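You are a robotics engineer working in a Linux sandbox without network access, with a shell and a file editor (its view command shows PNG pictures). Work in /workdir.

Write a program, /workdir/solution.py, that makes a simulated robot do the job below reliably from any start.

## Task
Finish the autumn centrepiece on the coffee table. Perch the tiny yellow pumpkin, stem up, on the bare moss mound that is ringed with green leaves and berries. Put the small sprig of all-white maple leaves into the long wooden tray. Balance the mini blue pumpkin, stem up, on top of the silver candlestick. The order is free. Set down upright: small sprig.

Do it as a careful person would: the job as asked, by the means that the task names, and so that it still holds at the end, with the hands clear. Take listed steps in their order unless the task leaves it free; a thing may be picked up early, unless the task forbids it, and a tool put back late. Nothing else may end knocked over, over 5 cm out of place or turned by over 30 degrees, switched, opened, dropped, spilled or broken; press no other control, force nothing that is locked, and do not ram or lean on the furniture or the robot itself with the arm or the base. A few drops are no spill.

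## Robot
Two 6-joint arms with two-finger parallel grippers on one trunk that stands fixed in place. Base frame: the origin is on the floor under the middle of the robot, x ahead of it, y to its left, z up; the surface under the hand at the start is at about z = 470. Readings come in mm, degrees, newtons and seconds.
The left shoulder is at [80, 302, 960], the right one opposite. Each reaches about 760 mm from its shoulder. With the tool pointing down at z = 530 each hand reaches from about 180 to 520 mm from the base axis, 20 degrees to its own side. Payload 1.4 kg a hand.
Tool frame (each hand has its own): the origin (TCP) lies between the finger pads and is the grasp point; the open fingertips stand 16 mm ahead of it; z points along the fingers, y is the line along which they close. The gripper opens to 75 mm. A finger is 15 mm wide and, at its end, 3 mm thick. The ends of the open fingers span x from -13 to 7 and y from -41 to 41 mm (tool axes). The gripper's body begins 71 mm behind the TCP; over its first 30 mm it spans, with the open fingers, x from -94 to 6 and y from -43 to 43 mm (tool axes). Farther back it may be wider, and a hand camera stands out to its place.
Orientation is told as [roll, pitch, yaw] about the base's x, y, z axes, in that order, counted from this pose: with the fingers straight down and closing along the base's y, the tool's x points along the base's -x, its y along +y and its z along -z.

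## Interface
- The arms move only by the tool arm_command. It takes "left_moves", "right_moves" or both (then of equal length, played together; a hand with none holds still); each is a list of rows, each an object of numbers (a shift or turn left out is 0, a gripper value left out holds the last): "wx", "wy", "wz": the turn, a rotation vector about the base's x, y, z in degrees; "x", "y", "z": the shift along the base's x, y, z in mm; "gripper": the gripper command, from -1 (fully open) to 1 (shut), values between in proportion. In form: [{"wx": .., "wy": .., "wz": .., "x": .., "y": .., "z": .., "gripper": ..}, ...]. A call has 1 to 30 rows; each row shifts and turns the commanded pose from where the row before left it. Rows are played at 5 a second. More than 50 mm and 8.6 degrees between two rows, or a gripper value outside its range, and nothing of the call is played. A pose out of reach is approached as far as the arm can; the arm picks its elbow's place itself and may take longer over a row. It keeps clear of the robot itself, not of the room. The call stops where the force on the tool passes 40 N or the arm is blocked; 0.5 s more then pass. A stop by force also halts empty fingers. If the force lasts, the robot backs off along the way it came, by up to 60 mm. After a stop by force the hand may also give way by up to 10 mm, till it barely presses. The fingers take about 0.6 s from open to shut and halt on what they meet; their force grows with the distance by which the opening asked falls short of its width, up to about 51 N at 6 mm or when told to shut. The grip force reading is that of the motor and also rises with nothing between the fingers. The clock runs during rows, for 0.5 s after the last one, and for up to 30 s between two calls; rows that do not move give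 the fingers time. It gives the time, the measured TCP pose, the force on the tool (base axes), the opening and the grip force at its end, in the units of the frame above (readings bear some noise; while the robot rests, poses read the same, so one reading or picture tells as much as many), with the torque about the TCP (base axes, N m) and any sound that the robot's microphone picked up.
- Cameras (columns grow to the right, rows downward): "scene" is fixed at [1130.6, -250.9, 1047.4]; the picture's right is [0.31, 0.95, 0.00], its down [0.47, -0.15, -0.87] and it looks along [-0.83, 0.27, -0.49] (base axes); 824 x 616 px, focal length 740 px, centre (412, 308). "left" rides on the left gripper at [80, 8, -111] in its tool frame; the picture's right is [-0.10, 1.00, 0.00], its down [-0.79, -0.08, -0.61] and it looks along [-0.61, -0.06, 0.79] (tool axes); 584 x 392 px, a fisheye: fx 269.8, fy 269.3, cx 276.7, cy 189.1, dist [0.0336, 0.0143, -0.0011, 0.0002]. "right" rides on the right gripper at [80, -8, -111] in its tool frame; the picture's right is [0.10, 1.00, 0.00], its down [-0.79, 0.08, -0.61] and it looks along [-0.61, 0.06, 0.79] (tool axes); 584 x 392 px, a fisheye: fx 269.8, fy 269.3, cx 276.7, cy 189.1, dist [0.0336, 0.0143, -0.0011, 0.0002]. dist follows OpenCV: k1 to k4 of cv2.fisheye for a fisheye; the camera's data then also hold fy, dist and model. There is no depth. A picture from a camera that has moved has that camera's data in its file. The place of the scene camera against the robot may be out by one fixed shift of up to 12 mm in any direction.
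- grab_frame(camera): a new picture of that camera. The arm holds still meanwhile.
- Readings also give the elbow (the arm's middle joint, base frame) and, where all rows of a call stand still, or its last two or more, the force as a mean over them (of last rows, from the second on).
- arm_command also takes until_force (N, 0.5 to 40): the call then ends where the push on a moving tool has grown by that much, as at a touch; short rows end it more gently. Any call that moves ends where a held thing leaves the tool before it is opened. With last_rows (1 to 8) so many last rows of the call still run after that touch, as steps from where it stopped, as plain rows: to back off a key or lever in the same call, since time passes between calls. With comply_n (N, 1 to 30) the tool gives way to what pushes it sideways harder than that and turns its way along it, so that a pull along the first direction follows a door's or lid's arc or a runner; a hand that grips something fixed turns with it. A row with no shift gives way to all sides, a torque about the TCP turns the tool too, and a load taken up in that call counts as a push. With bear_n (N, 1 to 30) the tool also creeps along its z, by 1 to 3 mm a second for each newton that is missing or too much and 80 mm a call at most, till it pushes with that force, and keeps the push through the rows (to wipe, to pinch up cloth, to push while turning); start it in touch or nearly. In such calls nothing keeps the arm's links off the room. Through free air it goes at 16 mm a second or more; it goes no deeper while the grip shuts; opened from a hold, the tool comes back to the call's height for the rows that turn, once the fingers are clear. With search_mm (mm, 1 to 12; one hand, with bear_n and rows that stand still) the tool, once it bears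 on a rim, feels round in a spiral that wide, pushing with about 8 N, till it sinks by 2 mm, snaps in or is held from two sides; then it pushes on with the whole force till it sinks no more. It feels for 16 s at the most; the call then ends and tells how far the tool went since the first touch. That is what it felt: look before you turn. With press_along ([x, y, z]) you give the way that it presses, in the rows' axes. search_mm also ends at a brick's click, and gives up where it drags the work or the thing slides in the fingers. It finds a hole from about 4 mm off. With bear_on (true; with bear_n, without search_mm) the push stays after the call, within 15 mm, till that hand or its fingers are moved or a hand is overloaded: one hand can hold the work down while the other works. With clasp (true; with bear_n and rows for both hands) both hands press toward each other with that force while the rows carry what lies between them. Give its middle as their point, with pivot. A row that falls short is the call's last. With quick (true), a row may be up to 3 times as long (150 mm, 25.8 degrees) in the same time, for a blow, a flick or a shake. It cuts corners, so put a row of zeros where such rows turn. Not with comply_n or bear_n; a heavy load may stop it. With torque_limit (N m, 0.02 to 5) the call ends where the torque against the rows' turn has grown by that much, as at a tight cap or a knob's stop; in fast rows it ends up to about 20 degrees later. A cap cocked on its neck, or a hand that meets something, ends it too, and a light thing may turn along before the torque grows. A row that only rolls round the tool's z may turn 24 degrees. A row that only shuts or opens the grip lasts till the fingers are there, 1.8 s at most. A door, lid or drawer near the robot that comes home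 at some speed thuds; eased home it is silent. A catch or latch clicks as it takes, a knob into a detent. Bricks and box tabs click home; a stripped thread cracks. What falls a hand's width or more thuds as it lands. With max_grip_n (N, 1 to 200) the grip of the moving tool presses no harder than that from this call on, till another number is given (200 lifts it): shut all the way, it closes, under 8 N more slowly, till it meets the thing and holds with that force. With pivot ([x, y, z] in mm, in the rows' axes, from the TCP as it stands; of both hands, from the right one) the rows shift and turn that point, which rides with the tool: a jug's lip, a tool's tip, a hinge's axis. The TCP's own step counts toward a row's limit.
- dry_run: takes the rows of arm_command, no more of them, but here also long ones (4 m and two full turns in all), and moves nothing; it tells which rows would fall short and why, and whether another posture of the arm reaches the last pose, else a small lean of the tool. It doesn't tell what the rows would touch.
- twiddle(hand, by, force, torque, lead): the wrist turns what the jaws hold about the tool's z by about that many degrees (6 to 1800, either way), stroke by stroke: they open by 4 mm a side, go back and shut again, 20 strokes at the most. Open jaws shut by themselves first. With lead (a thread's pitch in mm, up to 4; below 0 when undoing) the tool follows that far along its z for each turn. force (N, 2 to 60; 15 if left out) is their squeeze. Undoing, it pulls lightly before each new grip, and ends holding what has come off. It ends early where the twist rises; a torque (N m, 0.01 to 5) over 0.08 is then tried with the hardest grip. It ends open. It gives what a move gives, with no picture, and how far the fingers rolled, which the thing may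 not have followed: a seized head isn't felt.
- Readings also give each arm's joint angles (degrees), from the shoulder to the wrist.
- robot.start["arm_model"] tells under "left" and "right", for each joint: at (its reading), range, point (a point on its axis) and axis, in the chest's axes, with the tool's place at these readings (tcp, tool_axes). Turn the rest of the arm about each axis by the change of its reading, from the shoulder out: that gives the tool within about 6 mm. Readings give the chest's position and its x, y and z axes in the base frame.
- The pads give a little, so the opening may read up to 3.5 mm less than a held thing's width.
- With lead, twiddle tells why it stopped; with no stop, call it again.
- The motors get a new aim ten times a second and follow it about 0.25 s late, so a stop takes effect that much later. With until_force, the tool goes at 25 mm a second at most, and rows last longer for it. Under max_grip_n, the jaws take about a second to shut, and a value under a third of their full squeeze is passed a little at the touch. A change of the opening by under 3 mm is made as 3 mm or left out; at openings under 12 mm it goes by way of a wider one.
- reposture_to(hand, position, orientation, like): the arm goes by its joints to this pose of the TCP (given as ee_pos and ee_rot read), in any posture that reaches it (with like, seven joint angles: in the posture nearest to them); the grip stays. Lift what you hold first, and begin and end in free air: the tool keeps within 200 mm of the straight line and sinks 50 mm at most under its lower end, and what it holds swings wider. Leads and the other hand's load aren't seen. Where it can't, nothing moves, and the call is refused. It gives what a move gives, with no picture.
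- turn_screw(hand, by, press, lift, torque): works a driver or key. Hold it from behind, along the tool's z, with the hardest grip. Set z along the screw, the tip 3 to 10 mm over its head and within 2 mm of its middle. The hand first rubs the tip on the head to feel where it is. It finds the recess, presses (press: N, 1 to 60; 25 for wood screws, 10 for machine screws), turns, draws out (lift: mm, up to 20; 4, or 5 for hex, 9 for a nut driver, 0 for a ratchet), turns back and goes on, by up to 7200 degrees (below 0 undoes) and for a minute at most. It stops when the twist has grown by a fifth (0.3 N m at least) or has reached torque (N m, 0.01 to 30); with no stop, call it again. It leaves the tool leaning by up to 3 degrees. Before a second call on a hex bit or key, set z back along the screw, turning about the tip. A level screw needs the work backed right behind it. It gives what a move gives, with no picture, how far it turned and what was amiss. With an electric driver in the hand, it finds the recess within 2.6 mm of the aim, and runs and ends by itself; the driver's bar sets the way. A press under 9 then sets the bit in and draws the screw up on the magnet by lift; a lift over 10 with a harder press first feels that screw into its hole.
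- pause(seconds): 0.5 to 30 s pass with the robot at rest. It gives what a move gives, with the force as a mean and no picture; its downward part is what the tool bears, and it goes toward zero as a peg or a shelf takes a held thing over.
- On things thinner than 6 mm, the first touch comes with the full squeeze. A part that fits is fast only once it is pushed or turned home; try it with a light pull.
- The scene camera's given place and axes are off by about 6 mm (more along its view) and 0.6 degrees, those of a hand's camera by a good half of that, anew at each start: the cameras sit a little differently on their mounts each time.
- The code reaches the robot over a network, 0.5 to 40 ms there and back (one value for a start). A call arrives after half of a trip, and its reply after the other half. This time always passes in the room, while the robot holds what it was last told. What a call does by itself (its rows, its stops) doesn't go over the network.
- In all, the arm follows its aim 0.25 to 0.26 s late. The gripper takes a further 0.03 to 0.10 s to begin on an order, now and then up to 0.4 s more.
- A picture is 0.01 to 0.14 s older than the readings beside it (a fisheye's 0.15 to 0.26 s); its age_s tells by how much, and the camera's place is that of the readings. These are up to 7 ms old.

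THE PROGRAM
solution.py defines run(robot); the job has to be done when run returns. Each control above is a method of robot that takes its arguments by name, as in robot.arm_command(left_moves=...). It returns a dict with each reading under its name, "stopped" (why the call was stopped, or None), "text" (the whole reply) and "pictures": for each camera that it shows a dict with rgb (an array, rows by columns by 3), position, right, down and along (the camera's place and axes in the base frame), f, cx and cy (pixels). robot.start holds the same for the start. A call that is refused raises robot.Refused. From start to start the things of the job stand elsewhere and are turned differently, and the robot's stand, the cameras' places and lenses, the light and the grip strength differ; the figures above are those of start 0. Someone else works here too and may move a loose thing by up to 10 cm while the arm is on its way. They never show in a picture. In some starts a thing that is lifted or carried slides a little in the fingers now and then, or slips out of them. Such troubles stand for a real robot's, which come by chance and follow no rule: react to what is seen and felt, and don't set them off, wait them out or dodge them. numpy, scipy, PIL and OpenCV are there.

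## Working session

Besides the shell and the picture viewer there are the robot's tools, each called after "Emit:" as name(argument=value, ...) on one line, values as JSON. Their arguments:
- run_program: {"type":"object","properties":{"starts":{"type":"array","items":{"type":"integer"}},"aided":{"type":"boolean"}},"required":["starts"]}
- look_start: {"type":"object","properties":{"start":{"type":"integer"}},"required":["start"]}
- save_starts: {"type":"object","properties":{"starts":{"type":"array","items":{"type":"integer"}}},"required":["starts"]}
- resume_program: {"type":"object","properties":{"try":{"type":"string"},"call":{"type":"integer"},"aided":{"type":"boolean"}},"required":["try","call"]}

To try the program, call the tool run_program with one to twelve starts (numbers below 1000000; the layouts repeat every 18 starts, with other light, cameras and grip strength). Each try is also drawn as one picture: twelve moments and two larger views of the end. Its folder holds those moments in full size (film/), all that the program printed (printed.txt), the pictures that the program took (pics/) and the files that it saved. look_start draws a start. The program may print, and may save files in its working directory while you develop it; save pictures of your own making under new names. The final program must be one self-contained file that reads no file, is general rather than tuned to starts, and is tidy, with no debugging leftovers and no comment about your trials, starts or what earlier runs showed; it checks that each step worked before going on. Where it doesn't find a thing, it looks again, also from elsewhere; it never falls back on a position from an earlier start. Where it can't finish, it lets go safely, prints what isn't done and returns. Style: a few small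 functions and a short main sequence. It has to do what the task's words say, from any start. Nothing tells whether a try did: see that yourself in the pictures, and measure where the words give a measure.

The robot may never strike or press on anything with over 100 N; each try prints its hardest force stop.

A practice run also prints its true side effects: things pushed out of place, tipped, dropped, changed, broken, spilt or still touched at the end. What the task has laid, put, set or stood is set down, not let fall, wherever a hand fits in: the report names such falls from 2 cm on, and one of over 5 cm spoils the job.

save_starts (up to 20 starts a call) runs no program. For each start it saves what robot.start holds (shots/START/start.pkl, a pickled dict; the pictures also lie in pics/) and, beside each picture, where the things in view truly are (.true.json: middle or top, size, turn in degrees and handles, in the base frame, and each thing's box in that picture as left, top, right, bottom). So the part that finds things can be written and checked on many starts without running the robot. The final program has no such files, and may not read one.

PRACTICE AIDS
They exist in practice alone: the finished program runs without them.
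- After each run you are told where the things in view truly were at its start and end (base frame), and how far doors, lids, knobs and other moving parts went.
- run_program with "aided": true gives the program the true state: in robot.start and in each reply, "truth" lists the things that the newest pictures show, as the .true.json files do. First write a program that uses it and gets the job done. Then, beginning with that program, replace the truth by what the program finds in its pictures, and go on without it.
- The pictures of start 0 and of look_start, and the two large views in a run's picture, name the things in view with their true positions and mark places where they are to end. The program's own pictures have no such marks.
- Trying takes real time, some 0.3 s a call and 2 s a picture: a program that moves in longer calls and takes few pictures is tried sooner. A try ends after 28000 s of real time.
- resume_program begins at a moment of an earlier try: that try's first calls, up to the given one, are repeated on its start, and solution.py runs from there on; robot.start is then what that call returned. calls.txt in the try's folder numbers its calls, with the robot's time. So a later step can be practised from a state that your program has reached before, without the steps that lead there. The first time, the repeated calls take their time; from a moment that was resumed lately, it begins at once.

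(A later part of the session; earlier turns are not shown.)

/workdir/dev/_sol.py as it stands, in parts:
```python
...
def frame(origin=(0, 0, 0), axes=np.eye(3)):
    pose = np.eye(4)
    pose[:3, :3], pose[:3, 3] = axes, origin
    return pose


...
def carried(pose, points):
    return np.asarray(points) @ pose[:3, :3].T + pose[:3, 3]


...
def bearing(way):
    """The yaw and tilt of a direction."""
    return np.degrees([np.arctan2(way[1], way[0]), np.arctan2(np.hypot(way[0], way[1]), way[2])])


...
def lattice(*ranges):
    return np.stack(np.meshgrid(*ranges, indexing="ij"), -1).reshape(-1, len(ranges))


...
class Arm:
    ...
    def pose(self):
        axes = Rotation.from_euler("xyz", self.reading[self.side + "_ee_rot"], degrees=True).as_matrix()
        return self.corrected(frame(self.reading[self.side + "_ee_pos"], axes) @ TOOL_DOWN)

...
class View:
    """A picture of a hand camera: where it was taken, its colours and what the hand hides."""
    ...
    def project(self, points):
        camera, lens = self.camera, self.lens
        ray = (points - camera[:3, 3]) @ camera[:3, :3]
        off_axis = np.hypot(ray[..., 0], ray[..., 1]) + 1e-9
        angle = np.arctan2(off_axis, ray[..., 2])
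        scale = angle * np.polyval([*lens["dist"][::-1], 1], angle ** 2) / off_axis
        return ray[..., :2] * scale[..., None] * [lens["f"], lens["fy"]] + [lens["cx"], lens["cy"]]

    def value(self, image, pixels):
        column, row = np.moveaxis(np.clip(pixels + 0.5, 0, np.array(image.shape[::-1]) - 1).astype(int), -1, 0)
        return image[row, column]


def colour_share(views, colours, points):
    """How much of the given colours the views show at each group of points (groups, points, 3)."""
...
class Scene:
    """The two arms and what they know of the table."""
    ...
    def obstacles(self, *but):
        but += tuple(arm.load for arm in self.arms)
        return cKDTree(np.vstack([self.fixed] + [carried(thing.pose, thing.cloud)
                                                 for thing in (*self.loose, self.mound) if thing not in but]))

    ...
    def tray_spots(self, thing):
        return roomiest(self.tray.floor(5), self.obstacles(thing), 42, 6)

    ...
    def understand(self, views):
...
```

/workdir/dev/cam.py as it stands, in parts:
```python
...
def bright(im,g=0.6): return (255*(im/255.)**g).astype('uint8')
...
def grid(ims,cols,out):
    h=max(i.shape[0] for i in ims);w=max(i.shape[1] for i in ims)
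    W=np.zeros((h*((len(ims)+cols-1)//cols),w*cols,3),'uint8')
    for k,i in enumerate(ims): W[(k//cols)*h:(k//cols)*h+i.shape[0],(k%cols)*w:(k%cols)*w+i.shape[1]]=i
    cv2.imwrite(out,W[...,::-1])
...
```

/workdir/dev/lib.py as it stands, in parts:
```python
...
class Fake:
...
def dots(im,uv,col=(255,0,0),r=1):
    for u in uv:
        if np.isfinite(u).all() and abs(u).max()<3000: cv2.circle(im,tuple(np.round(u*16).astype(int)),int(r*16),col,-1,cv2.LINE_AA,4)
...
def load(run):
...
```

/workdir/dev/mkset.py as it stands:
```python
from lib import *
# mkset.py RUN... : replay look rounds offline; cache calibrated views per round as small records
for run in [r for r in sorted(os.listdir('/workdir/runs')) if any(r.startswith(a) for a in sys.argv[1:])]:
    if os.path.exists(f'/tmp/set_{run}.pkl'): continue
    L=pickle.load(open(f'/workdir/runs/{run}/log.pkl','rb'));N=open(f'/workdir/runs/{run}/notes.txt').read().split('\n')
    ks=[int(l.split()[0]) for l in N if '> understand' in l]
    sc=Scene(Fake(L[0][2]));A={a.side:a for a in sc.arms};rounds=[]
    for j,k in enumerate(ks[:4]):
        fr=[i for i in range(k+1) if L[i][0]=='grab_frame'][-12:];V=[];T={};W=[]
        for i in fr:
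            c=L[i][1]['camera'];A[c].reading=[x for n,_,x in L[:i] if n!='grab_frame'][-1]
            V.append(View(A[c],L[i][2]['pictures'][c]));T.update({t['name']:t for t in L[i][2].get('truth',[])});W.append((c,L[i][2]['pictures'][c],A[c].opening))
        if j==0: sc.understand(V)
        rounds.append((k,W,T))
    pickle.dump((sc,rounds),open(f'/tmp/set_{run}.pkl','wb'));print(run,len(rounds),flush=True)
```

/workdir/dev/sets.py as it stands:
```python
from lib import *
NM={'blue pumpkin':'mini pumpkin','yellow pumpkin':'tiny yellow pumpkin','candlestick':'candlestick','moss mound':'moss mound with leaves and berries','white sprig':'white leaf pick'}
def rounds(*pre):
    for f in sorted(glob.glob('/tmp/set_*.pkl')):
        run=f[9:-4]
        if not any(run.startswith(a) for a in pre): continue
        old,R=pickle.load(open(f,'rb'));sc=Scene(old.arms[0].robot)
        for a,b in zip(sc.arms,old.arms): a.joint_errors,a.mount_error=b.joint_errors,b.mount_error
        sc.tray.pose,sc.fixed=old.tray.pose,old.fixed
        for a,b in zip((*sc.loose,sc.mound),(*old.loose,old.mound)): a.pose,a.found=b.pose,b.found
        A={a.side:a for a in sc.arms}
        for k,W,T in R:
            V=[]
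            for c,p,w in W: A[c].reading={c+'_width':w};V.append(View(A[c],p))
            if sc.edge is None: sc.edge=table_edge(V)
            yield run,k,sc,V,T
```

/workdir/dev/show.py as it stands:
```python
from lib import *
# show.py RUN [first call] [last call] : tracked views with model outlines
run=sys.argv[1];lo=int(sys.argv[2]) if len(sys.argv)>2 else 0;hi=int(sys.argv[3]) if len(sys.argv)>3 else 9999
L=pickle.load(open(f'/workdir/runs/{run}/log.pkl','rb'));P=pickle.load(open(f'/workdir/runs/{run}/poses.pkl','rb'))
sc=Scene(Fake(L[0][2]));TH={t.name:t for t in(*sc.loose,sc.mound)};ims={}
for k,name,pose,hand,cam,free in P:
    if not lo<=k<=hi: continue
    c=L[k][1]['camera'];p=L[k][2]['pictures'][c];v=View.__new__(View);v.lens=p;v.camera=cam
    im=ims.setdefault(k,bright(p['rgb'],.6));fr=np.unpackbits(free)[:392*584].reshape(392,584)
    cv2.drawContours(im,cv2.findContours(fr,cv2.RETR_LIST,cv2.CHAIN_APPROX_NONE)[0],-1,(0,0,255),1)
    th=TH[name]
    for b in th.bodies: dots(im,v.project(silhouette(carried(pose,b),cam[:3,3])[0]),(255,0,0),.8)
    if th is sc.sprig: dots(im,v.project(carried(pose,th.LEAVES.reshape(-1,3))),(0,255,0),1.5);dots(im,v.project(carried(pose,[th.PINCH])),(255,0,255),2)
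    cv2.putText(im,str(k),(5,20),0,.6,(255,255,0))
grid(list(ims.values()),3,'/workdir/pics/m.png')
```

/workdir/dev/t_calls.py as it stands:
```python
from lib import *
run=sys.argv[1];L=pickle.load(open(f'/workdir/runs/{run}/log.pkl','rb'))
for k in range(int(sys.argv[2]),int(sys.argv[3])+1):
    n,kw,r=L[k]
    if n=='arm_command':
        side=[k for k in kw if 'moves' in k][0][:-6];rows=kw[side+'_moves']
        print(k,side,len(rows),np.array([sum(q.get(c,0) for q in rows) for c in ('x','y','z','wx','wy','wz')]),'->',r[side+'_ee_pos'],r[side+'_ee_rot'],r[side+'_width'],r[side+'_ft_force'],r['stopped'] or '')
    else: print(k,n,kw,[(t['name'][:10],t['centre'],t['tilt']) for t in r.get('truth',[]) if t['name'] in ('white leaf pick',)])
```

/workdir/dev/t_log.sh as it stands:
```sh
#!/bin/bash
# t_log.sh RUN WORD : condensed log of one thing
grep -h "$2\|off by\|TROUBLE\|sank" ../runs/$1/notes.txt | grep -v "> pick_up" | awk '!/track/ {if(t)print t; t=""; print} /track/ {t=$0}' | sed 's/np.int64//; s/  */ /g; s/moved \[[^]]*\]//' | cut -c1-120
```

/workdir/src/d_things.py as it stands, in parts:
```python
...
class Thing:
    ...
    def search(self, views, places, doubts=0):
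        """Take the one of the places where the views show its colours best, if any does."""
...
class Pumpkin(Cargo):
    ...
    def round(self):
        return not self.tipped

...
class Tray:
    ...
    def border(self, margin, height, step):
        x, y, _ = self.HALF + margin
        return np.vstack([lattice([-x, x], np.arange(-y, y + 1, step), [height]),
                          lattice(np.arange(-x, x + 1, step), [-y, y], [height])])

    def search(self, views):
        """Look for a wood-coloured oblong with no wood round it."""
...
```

```bash
cd /workdir/dev; head -12 ../runs/023_start2000/notes.txt; python mkset.py 023_start2000 023_start2003 023_start2011; cat > t_why.py <<'EOF'
from sets import *
import time
for run,k,sc,V,T in rounds(sys.argv[1]):
    sc.understand(V);th=sc.sprig;print(k,th.place,bearing(th.pose[:3,0]),[t.place for t in sc.loose],sc.mound.place,sc.edge)
    print(sc.tray_spots(th));ob=sc.obstacles(th)
    ims=[]
    for v in V[:]:
        im=bright(v.lens['rgb'],.6);dots(im,v.project(sc.fixed[sc.fixed[:,2]<500]),(255,0,0),.6);dots(im,v.project(carried(sc.tray.pose,sc.tray.border(0,42,10))),(0,255,255),1);ims.append(im)
    grid([ims[i] for i in (1,2,3,4,8,9)],3,'/workdir/pics/m.png')
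    break
EOF
python t_why.py 023_start2000; ./t_log.sh 023_start2011 "yellow\|mound" | grep -v "off by [567]\."; grep -n "track moss" ../runs/023_start2011/notes.txt;  grep -n "moss\|TROUB" ../runs/023_start2003/notes.txt
```

```text
26 > understand
26    white sprig True [353.6 -70.4 470.8] 0.76
26    yellow pumpkin True [448.6 230.8 469.1] 0.97
26    blue pumpkin True [ 412.2 -180.   469.3] 0.95
26    candlestick True [ 321.9 -340.6  470.1] 0.78
26    moss mound True [576.5  95.1 474. ] 0.83
26   tray [ 569.8 -181.4  469.4] [array([ 0. , -0. ,  0.8, -1.6, -1.5, -1.2]), array([-0.7, -0.2,  0.6,  0.8,  0.8, -1. ])]
26 > back_off left
27 > back_off right
54 > understand
54    white sprig True [354.  -69.8 472.7] 0.73
54    yellow pumpkin True [449.5 230.4 470.5] 0.85
023_start2000 4
023_start2003 3
023_start2011 2
26 [353.6 -70.3 470.7] [-34.  90.] [array([353.6, -70.3, 470.7]), array([448.7, 230.9, 469.2]), array([ 412.2, -180. ,  469.3]), array([ 321.9, -340.6,  470.1])] [575.9  95.4 474.3] 235
[]
26 yellow pumpkin True [378.9 389.4 470.3] 0.98
26 moss mound True [618.3 255.4 475.7] 0.84
54 sank [ 4.6 0.6 -6.1 -0.1 -0.3 -0.1] foot [ 613.4 -272.6 479.9] [3.5, -0.4, -0.1] [ 7.5 83.3 49.9 13.8 -11.9 -18.7]
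58 planned yellow pumpkin left [4] cost 13 direct 0.3s
74 track yellow pumpkin [375.6 392.6 496.5]  m 0.91 w 48.1
74 planned yellow pumpkin left [] cost 10 direct 0.0s
74 > set_down moss mound left
83 track yellow pumpkin [622.4 254.2 558.4]  m 0.83 w 48.1
93 sank [ 1.4 -1.2 -22.5 -0.2 -0.2 -0. ] foot [623.2 252.9 535.3] [8.2, -0.5, -1.0] [ -2.8 90.2 33.5 18. -12.3 26.1]
97 track yellow pumpkin [618.2 242.3 543.2]  m 0.50 w 65.1
127 sank [ 0.8 0.5 -14.2 -0.2 0.4 -0.2] foot [ 400.9 -228.3 609.9] [-1.9, -0.8, 3.5] [ 12. 52.4 102.3 -0.8 -0.6 1.9]
158 yellow pumpkin True [614.8 243.6 542.5] 0.92
158 moss mound True [620.2 254.2 480.6] 0.83
30:77   track moss mound [621.1 253.7 479.6] moved [ 2.8 -1.7  3.9] m 0.80 w 48.1
32:79   track moss mound [620.7 253.6 479.9] moved [-0.3 -0.2  0.3] m 0.88 w 48.1
34:81   track moss mound [620.2 254.2 480.6] moved [-0.6  0.6  0.7] m 0.83 w 48.1
6:27    moss mound True [527.2  28.2 471.4] 0.68
28:74 > set_down moss mound left
30:76   track moss mound [524.   28.7 473.8] moved [-3.1  0.6  2.4] m 0.76 w 48.4
32:78   track moss mound [524.   28.7 473.8] moved [0. 0. 0.] m 0.24 w 48.4
33:78 TROUBLE set_down the moss mound is not where it should be
42:106    moss mound True [526.9  29.3 471.9] 0.68
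45:106 > set_down moss mound left
47:108   track moss mound [522.8  27.5 473.9] moved [-4.  -1.8  2. ] m 0.76 w 47.2
50:110   track moss mound [522.5  27.2 474.2] moved [-0.4 -0.3  0.2] m 0.80 w 47.2
52:112   track moss mound [521.9  27.6 474.5] moved [-0.5  0.4  0.3] m 0.75 w 47.2
85:185    moss mound True [521.9  27.6 474.5] 0.75
```

View /workdir/pics/m.png

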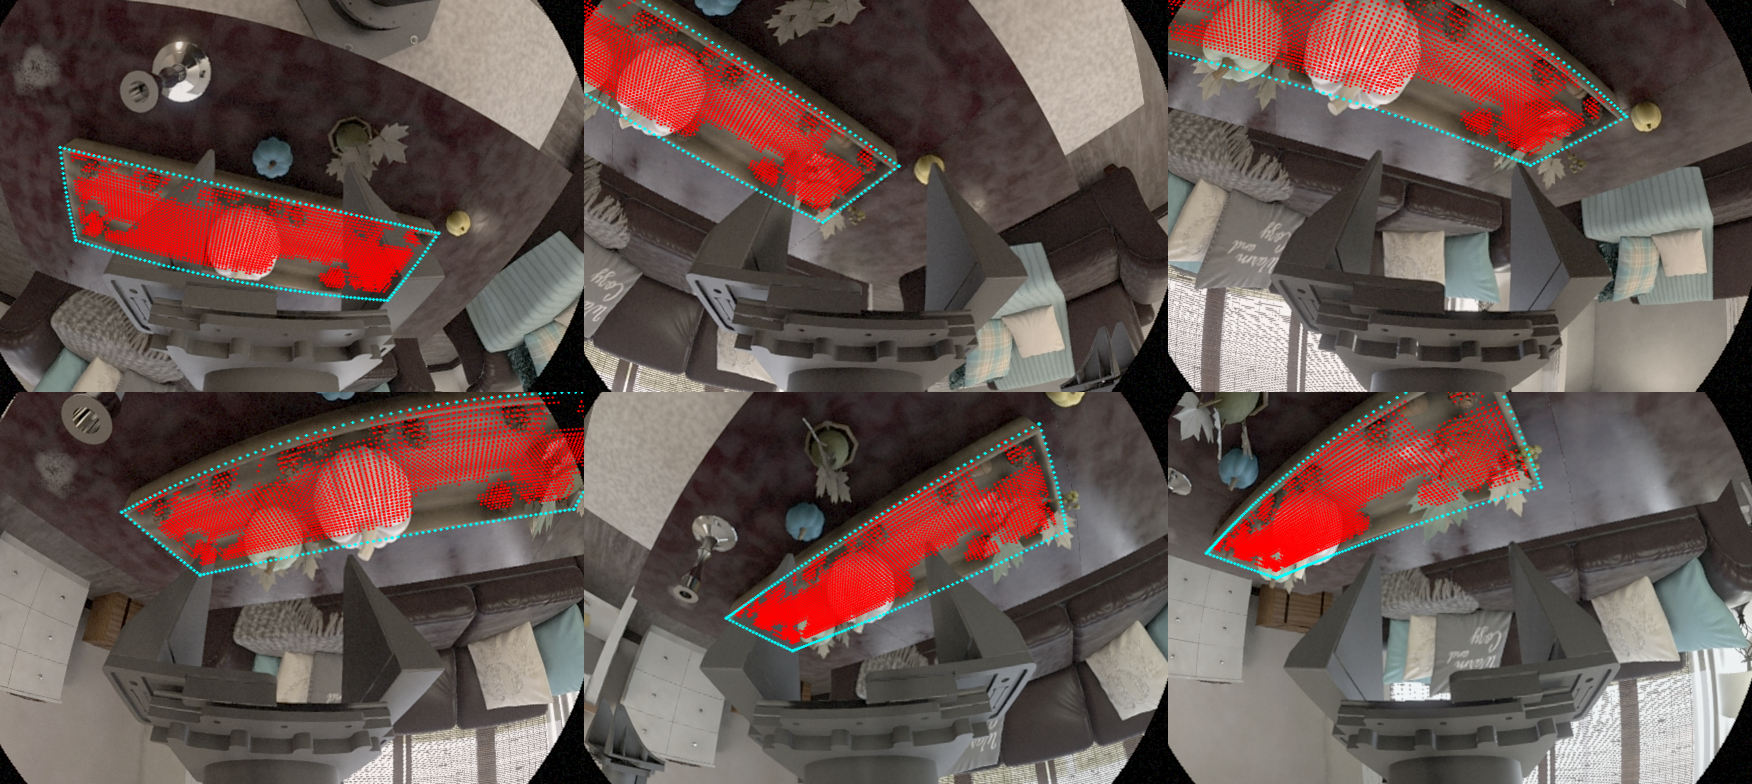

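```bash
cd /workdir/dev; cat mkset.py; cat > t_wood.py <<'EOF'
from lib import *
import re
np.set_printoptions(precision=2)
out={}
for d in sorted(glob.glob('/workdir/runs/0*_start*')):
    run=d.split('/')[-1]
    if run[:3] not in sys.argv[1].split(',') or not os.path.exists(d+'/log.pkl'): continue
    N=open(d+'/notes.txt').read();m=re.search(r'tray \[([^\]]*)\] \[array\(\[([^\]]*)\]\), array\(\[([^\]]*)\]',N)
    if not m: continue
    L=pickle.load(open(d+'/log.pkl','rb'));sc=Scene(Fake(L[0][2]));A={a.side:a for a in sc.arms}
    sc.tray.pose=frame([float(x) for x in m[1].split()])
    for a,s in zip(sc.arms,(m[2],m[3])): a.joint_errors=np.array([float(x) for x in s.split(',')])
    P=[(kw['camera'],r['pictures'][kw['camera']]) for n,kw,r in L[1:40] if n=='grab_frame'][:12]
    out[run]=(L[0][2],sc.tray.pose,[a.joint_errors for a in sc.arms],P)
    pickle.dump(out[run],open(f'/tmp/first_{run}.pkl','wb'));out={}
EOF
python t_wood.py 015,016,017,019,020,021,023; ls /tmp/first_* | wc -l; df -h /tmp | tail -1
cat > firsts.py <<'EOF'
from lib import *
def firsts(*pre):
    for f in sorted(glob.glob('/tmp/first_*.pkl')):
        run=f[11:-4]
        if pre and not any(a in run for a in pre): continue
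        st,tp,je,P=pickle.load(open(f,'rb'));sc=Scene(Fake(st));A={a.side:a for a in sc.arms};sc.tray.pose=tp
        for a,e in zip(sc.arms,je): a.joint_errors=e
        yield run,sc,[View(A[c],p) for c,p in P]
def shade(v):
    rgb=v.lens['rgb'].astype(np.float32)*v.arm.grey.mean()/v.arm.grey
    r,g,b=cv2.split(np.log(cv2.GaussianBlur(rgb,(0,0),1.5)+6));return np.dstack([g-r,g-b,g-np.log(v.arm.grey.mean()+6)])
def at(V,pts):
    o=[]
    for v in V:
        px=v.project(pts);o.append(v.value(np.zeros(v.free.shape)+v.free,px)>0)
        s=shade(v);o[-1]=np.array([v.value(s[...,k],px) for k in range(3)]).T[o[-1]]
    return np.vstack(o)
EOF
cat > t_wood2.py <<'EOF'
from firsts import *
np.set_printoptions(precision=2)
for run,sc,V in firsts():
    fl=carried(sc.tray.pose,np.vstack([lattice(np.arange(-20,21,10),np.arange(100,170,10),[8]),lattice(np.arange(-20,21,10),np.arange(-300,-230,10),[8])]))
    s=run[9:].ljust(6)
    for a in sc.arms:
        W=[v for v in V if v.arm is a];q=at(W,fl)
        s+=' | g %s floor %s wood %.2f'%(a.grey.round(),np.median(q,0) if len(q) else '-',colour_share(W,['wood'],fl[None])[0])
    print(s)
EOF
python t_wood2.py
```

```text
from lib import *
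# mkset.py RUN... : replay look rounds offline; cache calibrated views per round as small records
for run in [r for r in sorted(os.listdir('/workdir/runs')) if any(r.startswith(a) for a in sys.argv[1:])]:
    if os.path.exists(f'/tmp/set_{run}.pkl'): continue
    L=pickle.load(open(f'/workdir/runs/{run}/log.pkl','rb'));N=open(f'/workdir/runs/{run}/notes.txt').read().split('\n')
    ks=[int(l.split()[0]) for l in N if '> understand' in l]
    sc=Scene(Fake(L[0][2]));A={a.side:a for a in sc.arms};rounds=[]
    for j,k in enumerate(ks[:4]):
        fr=[i for i in range(k+1) if L[i][0]=='grab_frame'][-12:];V=[];T={};W=[]
        for i in fr:
            c=L[i][1]['camera'];A[c].reading=[x for n,_,x in L[:i] if n!='grab_frame'][-1]
            V.append(View(A[c],L[i][2]['pictures'][c]));T.update({t['name']:t for t in L[i][2].get('truth',[])});W.append((c,L[i][2]['pictures'][c],A[c].opening))
        if j==0: sc.understand(V)
        rounds.append((k,W,T))
    pickle.dump((sc,rounds),open(f'/tmp/set_{run}.pkl','wb'));print(run,len(rounds),flush=True)
54
/dev/vda        252G   11G   71G  13% /
54     | g [56. 52. 51.] floor [-0.07  0.15 -0.06] wood 0.70 | g [49. 47. 46.] floor [-0.07  0.15  0.18] wood 0.67
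57     | g [49. 46. 44.] floor [-0.09  0.16  0.52] wood 0.92 | g [56. 55. 54.] floor [-0.09  0.15  0.48] wood 0.76
63     | g [41. 39. 40.] floor [-0.08  0.17  0.48] wood 0.96 | g [40. 39. 40.] floor [-0.09  0.16  0.35] wood 0.95
64     | g [38. 37. 34.] floor [-0.1   0.13  0.67] wood 0.91 | g [46. 43. 41.] floor [-0.09  0.13  0.64] wood 0.87
65     | g [41. 40. 40.] floor [-0.1   0.15  0.48] wood 0.88 | g [33. 32. 31.] floor [-0.09  0.14  0.65] wood 0.71
67     | g [59. 58. 57.] floor [-0.07  0.15  0.32] wood 0.92 | g [46. 43. 42.] floor [-0.07  0.14  0.55] wood 0.86
68     | g [49. 49. 47.] floor [-0.08  0.14  0.63] wood 0.69 | g [41. 40. 38.] floor [-0.08  0.15  0.59] wood 0.94
69     | g [47. 46. 47.] floor [-0.09  0.16  0.37] wood 0.96 | g [42. 41. 40.] floor [-0.08  0.16  0.52] wood 0.92
70     | g [43. 42. 42.] floor [-0.09  0.17  0.51] wood 0.90 | g [58. 54. 60.] floor [-0.08  0.17  0.34] wood 0.67
71     | g [52. 47. 48.] floor [-0.07  0.18  0.48] wood 0.94 | g [59. 61. 65.] floor [-0.1   0.17  0.27] wood 0.81
73     | g [44. 42. 39.] floor [-0.07  0.14  0.56] wood 0.89 | g [53. 50. 48.] floor [-0.07  0.15  0.4 ] wood 0.77
74     | g [41. 40. 41.] floor [-0.08  0.14  0.55] wood 0.77 | g [37. 35. 34.] floor [-0.07  0.14  0.63] wood 0.89
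76     | g [34. 33. 31.] floor [-0.07  0.1   0.73] wood 0.53 | g [37. 34. 32.] floor [-0.05  0.09  0.81] wood 0.35
78     | g [41. 41. 39.] floor [-0.08  0.15  0.48] wood 0.92 | g [42. 42. 40.] floor [-0.09  0.15  0.44] wood 0.95
79     | g [42. 40. 40.] floor [-0.07  0.16  0.45] wood 0.94 | g [39. 36. 34.] floor [-0.07  0.16  0.57] wood 0.85
84     | g [40. 37. 36.] floor [-0.08  0.14  0.58] wood 0.82 | g [41. 39. 39.] floor [-0.08  0.15  0.56] wood 0.76
10100  | g [36. 37. 36.] floor [-0.1   0.13  0.76] wood 0.71 | g [34. 33. 31.] floor [-0.1   0.12  0.7 ] wood 0.90
1091   | g [48. 45. 43.] floor [-0.07  0.15  0.41] wood 0.88 | g [42. 39. 37.] floor [-0.07  0.15  0.64] wood 0.67
11101  | g [41. 38. 38.] floor [-0.08  0.15  0.57] wood 0.93 | g [33. 32. 32.] floor [-0.07  0.15  0.74] wood 0.88
12102  | g [36. 33. 32.] floor [-0.06  0.14  0.67] wood 0.83 | g [51. 48. 46.] floor [-0.08  0.13  0.5 ] wood 0.91
2092   | g [48. 49. 48.] floor [-0.11  0.14  0.47] wood 0.92 | g [45. 44. 43.] floor [-0.09  0.13  0.59] wood 0.89
3093   | g [43. 44. 45.] floor [-0.08  0.16  0.43] wood 0.95 | g [41. 39. 40.] floor [-0.07  0.17  0.41] wood 0.92
4094   | g [51. 46. 43.] floor [-0.09  0.13  0.45] wood 0.60 | g [53. 48. 45.] floor [-0.08  0.14  0.48] wood 0.88
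5095   | g [46. 41. 38.] floor [-0.05  0.14  0.41] wood 0.80 | g [42. 37. 34.] floor [-0.06  0.14  0.58] wood 0.82
6096   | g [38. 34. 34.] floor [-0.06  0.15  0.61] wood 0.81 | g [43. 38. 37.] floor [-0.06  0.14  0.66] wood 0.74
7097   | g [51. 49. 46.] floor [-0.06  0.13  0.42] wood 0.52 | g [46. 42. 38.] floor [-0.06  0.13  0.46] wood 0.85
8098   | g [46. 43. 41.] floor [-0.08  0.16  0.34] wood 0.89 | g [28. 29. 30.] floor [-0.1   0.17  0.5 ] wood 0.70
9099   | g [51. 48. 46.] floor [-0.08  0.16  0.36] wood 0.94 | g [32. 31. 30.] floor [-0.08  0.15  0.64] wood 0.92
109    | g [43. 44. 43.] floor [-0.09  0.14  0.51] wood 0.83 | g [38. 36. 35.] floor [-0.06  0.14  0.61] wood 0.76
110    | g [46. 45. 46.] floor [-0.08  0.16  0.7 ] wood 0.73 | g [34. 35. 37.] floor [-0.1   0.17  0.42] wood 0.97
114    | g [34. 33. 31.] floor [-0.08  0.12  0.74] wood 0.82 | g [45. 44. 43.] floor [-0.08  0.12  0.6 ] wood 0.86
120    | g [34. 32. 33.] floor [-0.07  0.16  0.64] wood 0.84 | g [43. 41. 41.] floor [-0.08  0.16  0.52] wood 0.78
113    | g [66. 58. 55.] floor [-0.06  0.14  0.26] wood 0.64 | g [41. 37. 36.] floor [-0.05  0.15  0.63] wood 0.88
117    | g [36. 36. 35.] floor [-0.09  0.15  0.52] wood 0.95 | g [44. 41. 39.] floor [-0.07  0.15  0.4 ] wood 0.92
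118    | g [40. 39. 37.] floor [-0.07  0.1   0.59] wood 0.69 | g [35. 35. 34.] floor [-0.08  0.1   0.62] wood 0.69
121    | g [35. 33. 33.] floor [-0.07  0.16  0.65] wood 0.93 | g [42. 40. 41.] floor [-0.08  0.16  0.46] wood 0.90
123    | g [31. 32. 34.] floor [-0.08  0.16  0.7 ] wood 0.93 | g [42. 43. 44.] floor [-0.08  0.16  0.49] wood 0.91
125    | g [40. 40. 40.] floor [-0.1   0.12  0.41] wood 0.91 | g [48. 45. 45.] floor [-0.08  0.12  0.5 ] wood 0.74
118    | g [40. 39. 37.] floor [-0.07  0.1   0.59] wood 0.70 | g [35. 35. 34.] floor [-0.08  0.1   0.63] wood 0.70
126    | g [52. 51. 50.] floor [-0.06  0.15  0.05] wood 0.65 | g [48. 47. 46.] floor [-0.07  0.14  0.19] wood 0.68
127    | g [37. 33. 32.] floor [-0.08  0.12  0.52] wood 0.83 | g [34. 33. 33.] floor [-0.08  0.12  0.55] wood 0.75
129    | g [43. 43. 42.] floor [-0.08  0.15  0.53] wood 0.92 | g [46. 45. 44.] floor [-0.08  0.14  0.46] wood 0.72
2000   | g [30. 29. 26.] floor [-0.05  0.07  0.81] wood 0.16 | g [37. 33. 28.] floor [-0.03  0.07  0.63] wood 0.11
2001   | g [47. 43. 41.] floor [-0.08  0.15  0.49] wood 0.90 | g [41. 37. 35.] floor [-0.05  0.14  0.72] wood 0.69
2002   | g [44. 43. 42.] floor [-0.09  0.16  0.46] wood 0.92 | g [47. 41. 40.] floor [-0.07  0.15  0.5 ] wood 0.90
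2003   | g [45. 43. 42.] floor [-0.1   0.15  0.45] wood 0.61 | g [34. 32. 31.] floor [-0.08  0.15  0.75] wood 0.90
2004   | g [44. 44. 49.] floor [-0.08  0.18  0.6 ] wood 0.92 | g [41. 42. 47.] floor [-0.08  0.17  0.51] wood 0.95
2005   | g [50. 51. 52.] floor [-0.09  0.16  0.32] wood 0.95 | g [46. 46. 48.] floor [-0.09  0.16  0.38] wood 0.85
2006   | g [44. 41. 39.] floor [-0.08  0.13  0.43] wood 0.55 | g [38. 35. 32.] floor [-0.07  0.14  0.45] wood 0.88
2007   | g [40. 46. 52.] floor [-0.12  0.16  0.53] wood 0.96 | g [48. 48. 50.] floor [-0.09  0.15  0.63] wood 0.94
2008   | g [44. 43. 45.] floor [-0.08  0.14  0.54] wood 0.92 | g [37. 40. 44.] floor [-0.09  0.13  0.6 ] wood 0.90
2009   | g [46. 46. 48.] floor [-0.1   0.17  0.35] wood 0.91 | g [46. 44. 43.] floor [-0.08  0.16  0.4 ] wood 0.69
2010   | g [52. 52. 52.] floor [-0.09  0.16  0.29] wood 0.89 | g [41. 40. 39.] floor [-0.08  0.15  0.53] wood 0.72
2011   | g [48. 47. 45.] floor [-0.08  0.14  0.33] wood 0.90 | g [44. 44. 44.] floor [-0.07  0.14  0.51] wood 0.87
```

```bash
cd /workdir/dev; python t_calls.py 023_start2011 75 97; python show.py 023_start2011 77 97
```

```text
75 left 30 [ 232.2 -135.   115.2   -2.     1.8  -51.5] -> [610.5, 263.1, 644.2] [1.1, -25.5, -28.8] 48.1 [-5.8, 0.5, 2.6] 
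76 left 3 [  1.7  -0.1 -22.9  -0.   -0.5  -0. ] -> [609.4, 262.6, 618.1] [0.4, -25.1, -28.7] 48.1 [-6.8, -0.2, 2.7] 
77 grab_frame {'camera': 'left'} []
78 left 4 [  5.1  -1.1 -10.6  -0.1  -0.6  -0.3] -> [617.9, 260.8, 610.2] [0.9, -26.2, -29.1] 48.1 [-7.0, 1.2, 3.2] 
79 grab_frame {'camera': 'left'} []
80 left 5 [ -0.6   0.9 -15.   -0.   -0.   -0. ] -> [614.3, 261.0, 594.2] [0.9, -26.1, -29.2] 48.1 [-5.0, 0.9, 3.1] 
81 grab_frame {'camera': 'left'} []
82 left 4 [  0.4   2.2 -13.1  -0.1   0.2   0.2] -> [616.3, 262.1, 582.5] [1.1, -26.3, -29.3] 48.1 [-8.8, -0.2, 4.1] 
83 grab_frame {'camera': 'left'} []
84 left 2 [-0.6  0.1 -2.  -0.1  0.2  0.1] -> [616.1, 262.4, 581.0] [1.1, -26.2, -29.3] 48.1 [-3.5, -0.3, 2.2] 
85 left 2 [-0.5 -0.1 -2.  -0.1  0.2  0.1] -> [614.9, 262.1, 576.5] [0.7, -25.7, -29.1] 48.1 [-4.9, -0.9, 2.2] 
86 left 2 [-4.6  0.2 -9.2 -0.   0.6  0. ] -> [613.2, 262.2, 569.2] [0.6, -25.5, -29.0] 48.1 [-11.8, 0.1, 7.1] 
87 left 2 [-3.2  0.1 -9.2 -0.   0.4 -0. ] -> [614.8, 262.8, 567.9] [0.8, -25.9, -29.0] 48.1 [-9.5, -0.5, 7.8] 
88 left 2 [-0.4 -0.4 -2.1 -0.   0.1 -0.1] -> [615.0, 262.8, 567.0] [0.7, -26.0, -29.2] 48.1 [-7.5, -0.3, 6.1] 
89 left 2 [-0.4 -0.5 -2.1  0.   0.1  0.1] -> [615.3, 262.7, 565.4] [0.7, -26.0, -29.2] 48.1 [-5.2, 0.0, 5.6] 
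90 left 2 [ 0.7 -0.5 -1.5  0.1 -0.1  0.1] -> [615.9, 262.0, 563.6] [0.6, -25.8, -29.1] 48.1 [-6.1, 0.4, 5.9] 
91 left 2 [-4.6  0.2 -7.5  0.1  0.5  0.1] -> [616.3, 261.1, 561.8] [0.8, -26.1, -29.2] 48.1 [-2.7, 0.0, 6.2] 
92 left 2 [ 1.1  0.7 -0.8  0.  -0.2  0.1] -> [617.5, 261.5, 560.5] [0.9, -26.3, -29.2] 48.1 [-6.2, 0.7, 6.4] 
93 left 1 [0.  0.  4.1 0.  0.  0. ] -> [617.5, 260.9, 560.0] [1.0, -26.6, -29.3] 48.1 [8.2, -0.5, -1.0] 
94 left 2 [0 0 0 0 0 0] -> [612.5, 261.6, 554.8] [0.4, -25.9, -29.1] 58.1 [-0.2, -0.3, 1.4] 
95 left 11 [-16.   16.5  74.7  -0.2  -1.7  -0.5] -> [581.2, 276.9, 611.4] [0.1, -24.9, -29.1] 58.1 [5.2, 0.3, -4.0] 
96 left 2 [0 0 0 0 0 0] -> [580.2, 275.9, 610.9] [0.0, -24.7, -29.1] 65.1 [0.3, 0.2, -0.1] 
97 grab_frame {'camera': 'left'} []
```

View /workdir/pics/m.png

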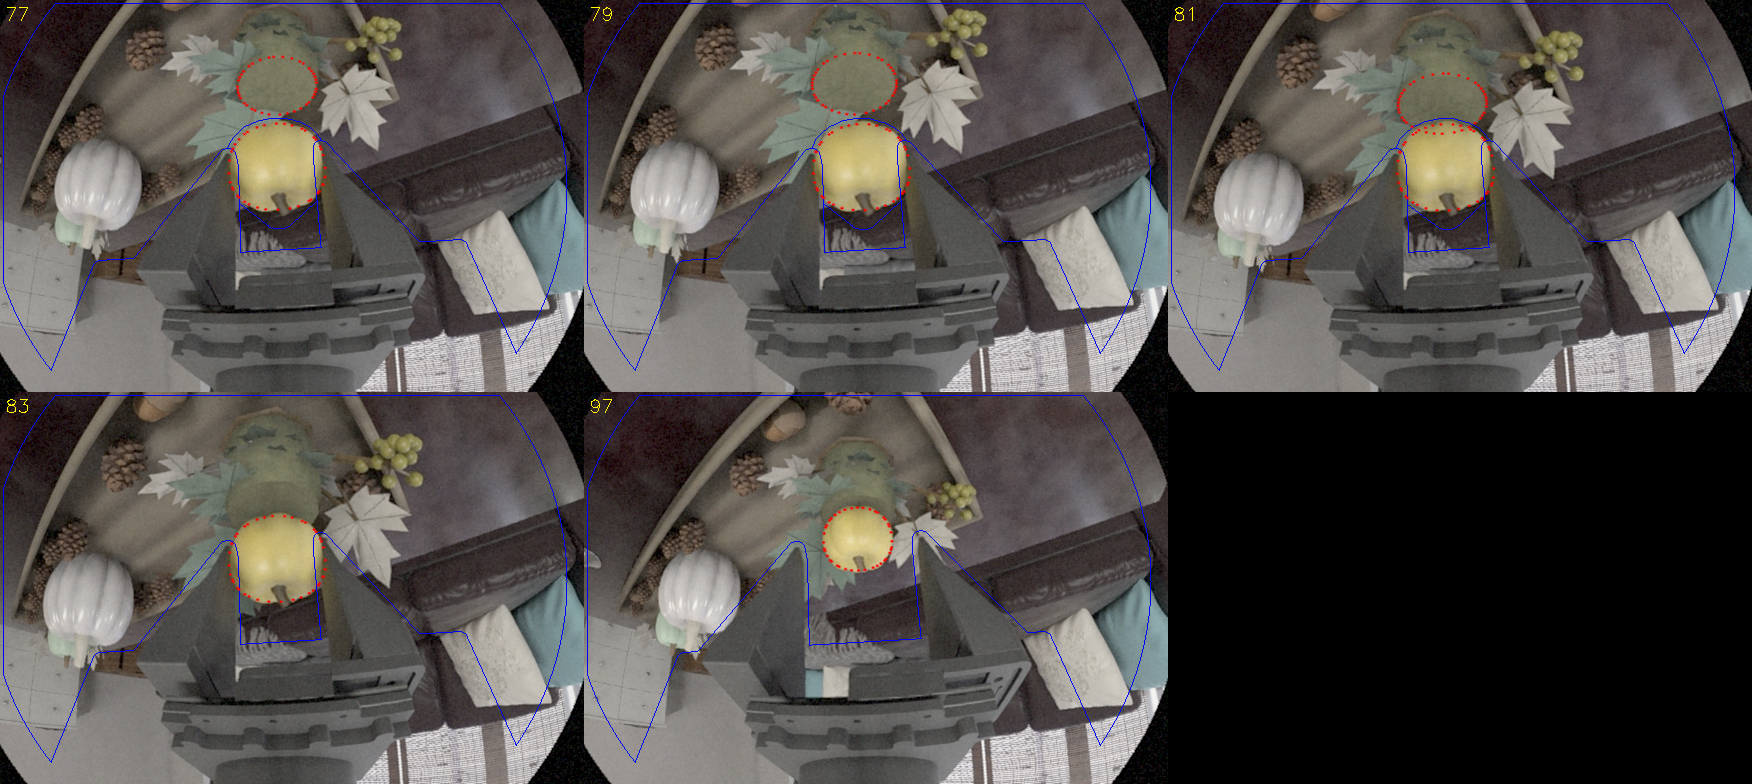

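```bash
cd /workdir/dev; cat > t_td.py <<'EOF'
from lib import *
import re
R=[]
for d in sorted(glob.glob('/workdir/runs/0*_start*')):
    run=d.split('/')[-1]
    if run[:3] not in sys.argv[1].split(',') or not os.path.exists(d+'/log.pkl'): continue
    N=open(d+'/notes.txt').read().split('\n');L=pickle.load(open(d+'/log.pkl','rb'));last=None;top=None
    for l in N:
        if '> set_down' in l: what=' '.join(l.split()[3:-1]) or 'floor';side=l.split()[-1]
        if '> touch_down' in l: k0=int(l.split()[0])
        if ' sank ' in l:
            k1=int(l.split()[0]);st=[x for n,_,x in L[:k0+1] if n!='grab_frame'][-1]
            C=[np.array([sum(q.get(c,0) for q in L[k][1][side+'_moves']) for c in 'xyz']) for k in range(k0+1,k1+2)]
            P=[np.array(st[side+'_ee_pos'])]+[np.array(L[k][2][side+'_ee_pos']) for k in range(k0+1,k1+2)]
            F=[np.array(st[side+'_ft_force'])]+[np.array(L[k][2][side+'_ft_force']) for k in range(k0+1,k1+2)]
            R.append((run,what,side,np.array(C),np.array(P),np.array(F),L[k1][2][side+'_joint angles']))
pickle.dump(R,open('/tmp/td_'+sys.argv[1][:3]+'.pkl','wb'))
EOF
python t_td.py 015,016,017,022,023; cat > t_td2.py <<'EOF'
from lib import *
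R=pickle.load(open(f'/tmp/td_{sys.argv[1]}.pkl','rb'))
for w in ('moss mound','candlestick','floor'):
    print(w);S=[]
    for run,what,side,C,P,F,J in R:
        if what!=w: continue
        D=np.diff(P,axis=0);S.append((C[:-2,2].sum(),D[:-2,2].sum(),C[:-2,2].sum()-D[:-2,2].sum(),D[-1,2],np.linalg.norm(D[-1,:2]),F[-3,2]))
        if w==sys.argv[2]: print(run[4:].ljust(10),'el %3.0f'%J[3],'cmd',' '.join('%.0f'%c for c in -C[:-1,2]).ljust(28),'| act',' '.join('%.1f'%c for c in -D[:-1,2]).ljust(40),'| open',D[-1],'Fz %.0f'%F[-3,2])
    print('cmd act excess opendz openxy Fz\n',np.percentile(S,[0,10,50,90,100],axis=0))
EOF
python t_td2.py 015 'moss mound'
```

```text
moss mound
start118   el  53 cmd 5 6 2 2 1 -6                 | act 5.9 2.0 0.6 0.9 0.1 -0.4                 | open [-0.1  0.6 -0.3] Fz 6
start126   el  99 cmd 4 4 3 4 3 2 2 -4             | act 4.0 2.8 3.8 2.6 0.8 1.1 1.2 -0.4         | open [0.3 0.1 0. ] Fz 4
start127   el  50 cmd 2 4 4 3 3 4 2 -5             | act 3.8 3.5 3.6 2.9 0.6 1.6 0.6 0.7          | open [-4.2  0.1 -0.8] Fz 3
start129   el  44 cmd 5 4 2 2 1 -5                 | act 5.8 3.0 1.5 0.3 0.4 -0.3                 | open [-0.4  0.6 -0.1] Fz 4
start2000  el  50 cmd 6 2 3 3 2 3 -5               | act 4.4 4.0 3.1 2.9 1.0 -0.1 -0.1            | open [-4.7  1.5 -4.6] Fz 4
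start2001  el  42 cmd 8 4 3 2 -4                   | act 7.5 5.3 0.6 0.8 0.1                      | open [ 0.3 -0.6  0. ] Fz 3
start2002  el  40 cmd 2 6 1 4 2 0 -5               | act 1.6 2.1 4.2 3.7 0.3 0.1 -0.2             | open [-0.1 -0.4 -0.1] Fz 5
start2003  el  66 cmd 4 3 2 1 2 1 2 -7             | act 0.7 2.1 0.9 1.8 1.0 0.4 0.3 0.4          | open [-2.7  1.5 -1.5] Fz 5
start2004  el  44 cmd 5 4 5 2 2 -5                 | act 4.8 4.7 1.8 0.2 0.1 -0.1                 | open [-0.9 -0.3 -0.9] Fz 5
start2005  el  44 cmd 3 5 4 2 1 -5                 | act 3.0 4.4 1.9 0.2 0.7 0.7                  | open [-0.2  0.3 -0.2] Fz 3
start2006  el  59 cmd 3 2 2 2 3 2 2 -5             | act 2.4 1.5 1.8 2.0 3.2 0.6 0.2 0.2          | open [-2.5  1.1 -2. ] Fz 4
start2007  el  40 cmd 2 4 2 5 4 2 -4               | act 0.9 3.7 3.8 2.9 1.1 0.2 -0.2             | open [-1.1  0.3 -1.2] Fz 5
start2008  el  52 cmd 2 3 2 3 5 2 1 -5             | act 4.1 1.3 2.6 1.2 1.7 0.5 1.2 -0.5         | open [-2.4 -0.1 -2.7] Fz 6
start2009  el  54 cmd 3 2 2 3 3 2 -4               | act 3.0 1.5 2.3 2.5 1.2 0.3 0.2              | open [-1.8 -0.4 -1.4] Fz 4
start2010  el  84 cmd 2 2 2 1 2 4 2 -4             | act 2.3 2.0 1.8 1.3 2.7 1.1 0.4 -0.5         | open [-0.6  0.1 -0.3] Fz 4
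start2011  el  40 cmd 2 2 9 9 2 2 1 7 1 -4         | act 1.5 4.5 7.3 1.3 0.9 1.6 1.8 1.8 1.3 0.5  | open [-5.   0.7 -5.2] Fz 6
cmd act excess opendz openxy Fz
 [[-36.3 -22.  -14.3  -5.2   0.3   2.7]
 [-21.1 -16.4  -7.7  -3.6   0.4   3. ]
 [-16.7 -11.9  -5.1  -0.9   1.    4.3]
 [-14.7  -9.8  -3.3  -0.1   4.6   5.8]
 [-14.1  -7.2  -1.8   0.    5.    6.4]]
candlestick
cmd act excess opendz openxy Fz
 [[-19.8 -15.2  -5.6  -0.3   0.    3.7]
 [-18.1 -14.6  -5.2  -0.1   0.1   4.5]
 [-15.6 -11.9  -4.3   0.    0.3   7. ]
 [-13.4  -8.6  -3.3   0.3   2.    8.8]
 [-12.5  -6.9  -2.9   0.5   2.8  13.3]]
floor
cmd act excess opendz openxy Fz
 [[-39.2 -26.4 -12.8  -5.7   0.    0.7]
 [-20.  -14.9  -9.1  -2.8   0.2   3.3]
 [-16.4 -11.1  -5.3  -0.3   0.9   5.5]
 [-13.   -6.5  -3.5   0.3   3.2   8.1]
 [-10.7  -0.5  -2.5   2.8   6.6  13.9]]
```

```bash
cd /workdir/dev; cat > t_td3.py <<'EOF'
from lib import *
R=pickle.load(open(f'/tmp/td_{sys.argv[1]}.pkl','rb'));n=0
for run,what,side,C,P,F,J in R:
    D=np.diff(P,axis=0);p=0
    for i in range(len(C)-3):
        p=max(p-C[i,2]+D[i,2],0);h=11+P[i+1,2]-P[0,2]
        if p>6+max(h,0):
            n+=1;print(run[4:].ljust(10),what[:5],'stop after',i+1,'left %.1f'%(P[i+1,2]-P[-3,2]),'cmd',' '.join('%.0f'%c for c in -C[:-2,2]).ljust(28),'| act',' '.join('%.1f'%c for c in -D[:-2,2]),'| Fz',F[1:-2,2].round().astype(int));break
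print(n,len(R))
EOF
python t_td3.py 015
```

```text
start69    floor stop after 4 left -0.2 cmd 1 7 8 3 2                    | act 2.2 3.8 5.3 -0.0 -0.2 | Fz [3 3 2 6 6]
start69    floor stop after 5 left 2.1 cmd 4 2 2 8 3 4 1                | act 2.9 2.3 0.6 2.2 1.1 1.6 0.5 | Fz [4 5 0 4 5 5 8]
start70    floor stop after 5 left 9.5 cmd 7 5 5 2 5 2 2 2 5 2 1        | act 6.9 5.4 1.4 1.2 2.0 2.6 1.0 1.4 1.7 1.7 1.1 | Fz [2 3 5 5 7 1 6 7 8 3 8]
start78    floor stop after 5 left 0.1 cmd 2 2 8 4 2 2                  | act 2.3 2.0 6.2 1.8 -0.2 0.1 | Fz [3 3 0 6 4 7]
start79    floor stop after 5 left 0.2 cmd 2 5 6 6 3 2                  | act 0.9 4.4 8.3 0.7 1.1 0.2 | Fz [0 2 3 6 6 6]
start10100 floor stop after 5 left -0.2 cmd 2 4 2 3 5 2                  | act 2.6 3.6 3.1 1.7 0.4 -0.2 | Fz [3 3 3 4 5 3]
start4094  floor stop after 5 left 0.3 cmd 3 6 5 2 3 1                  | act 5.1 5.7 2.1 1.2 0.6 0.3 | Fz [4 3 4 5 5 6]
start5095  floor stop after 5 left 1.8 cmd 2 4 4 4 4 1 2                | act 4.7 2.0 5.2 1.5 1.0 1.0 0.8 | Fz [ 4  4  4  6 -2  5  5]
start127   moss  stop after 6 left 0.6 cmd 2 4 4 3 3 4 2                | act 3.8 3.5 3.6 2.9 0.6 1.6 0.6 | Fz [3 4 4 4 5 2 3]
start2008  moss  stop after 6 left 1.2 cmd 2 3 2 3 5 2 1                | act 4.1 1.3 2.6 1.2 1.7 0.5 1.2 | Fz [2 4 4 1 2 3 6]
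start2011  moss  stop after 4 left 7.4 cmd 2 2 9 9 2 2 1 7 1            | act 1.5 4.5 7.3 1.3 0.9 1.6 1.8 1.8 1.3 | Fz [2 2 7 8 6 6 6 6 6]
11 127
```

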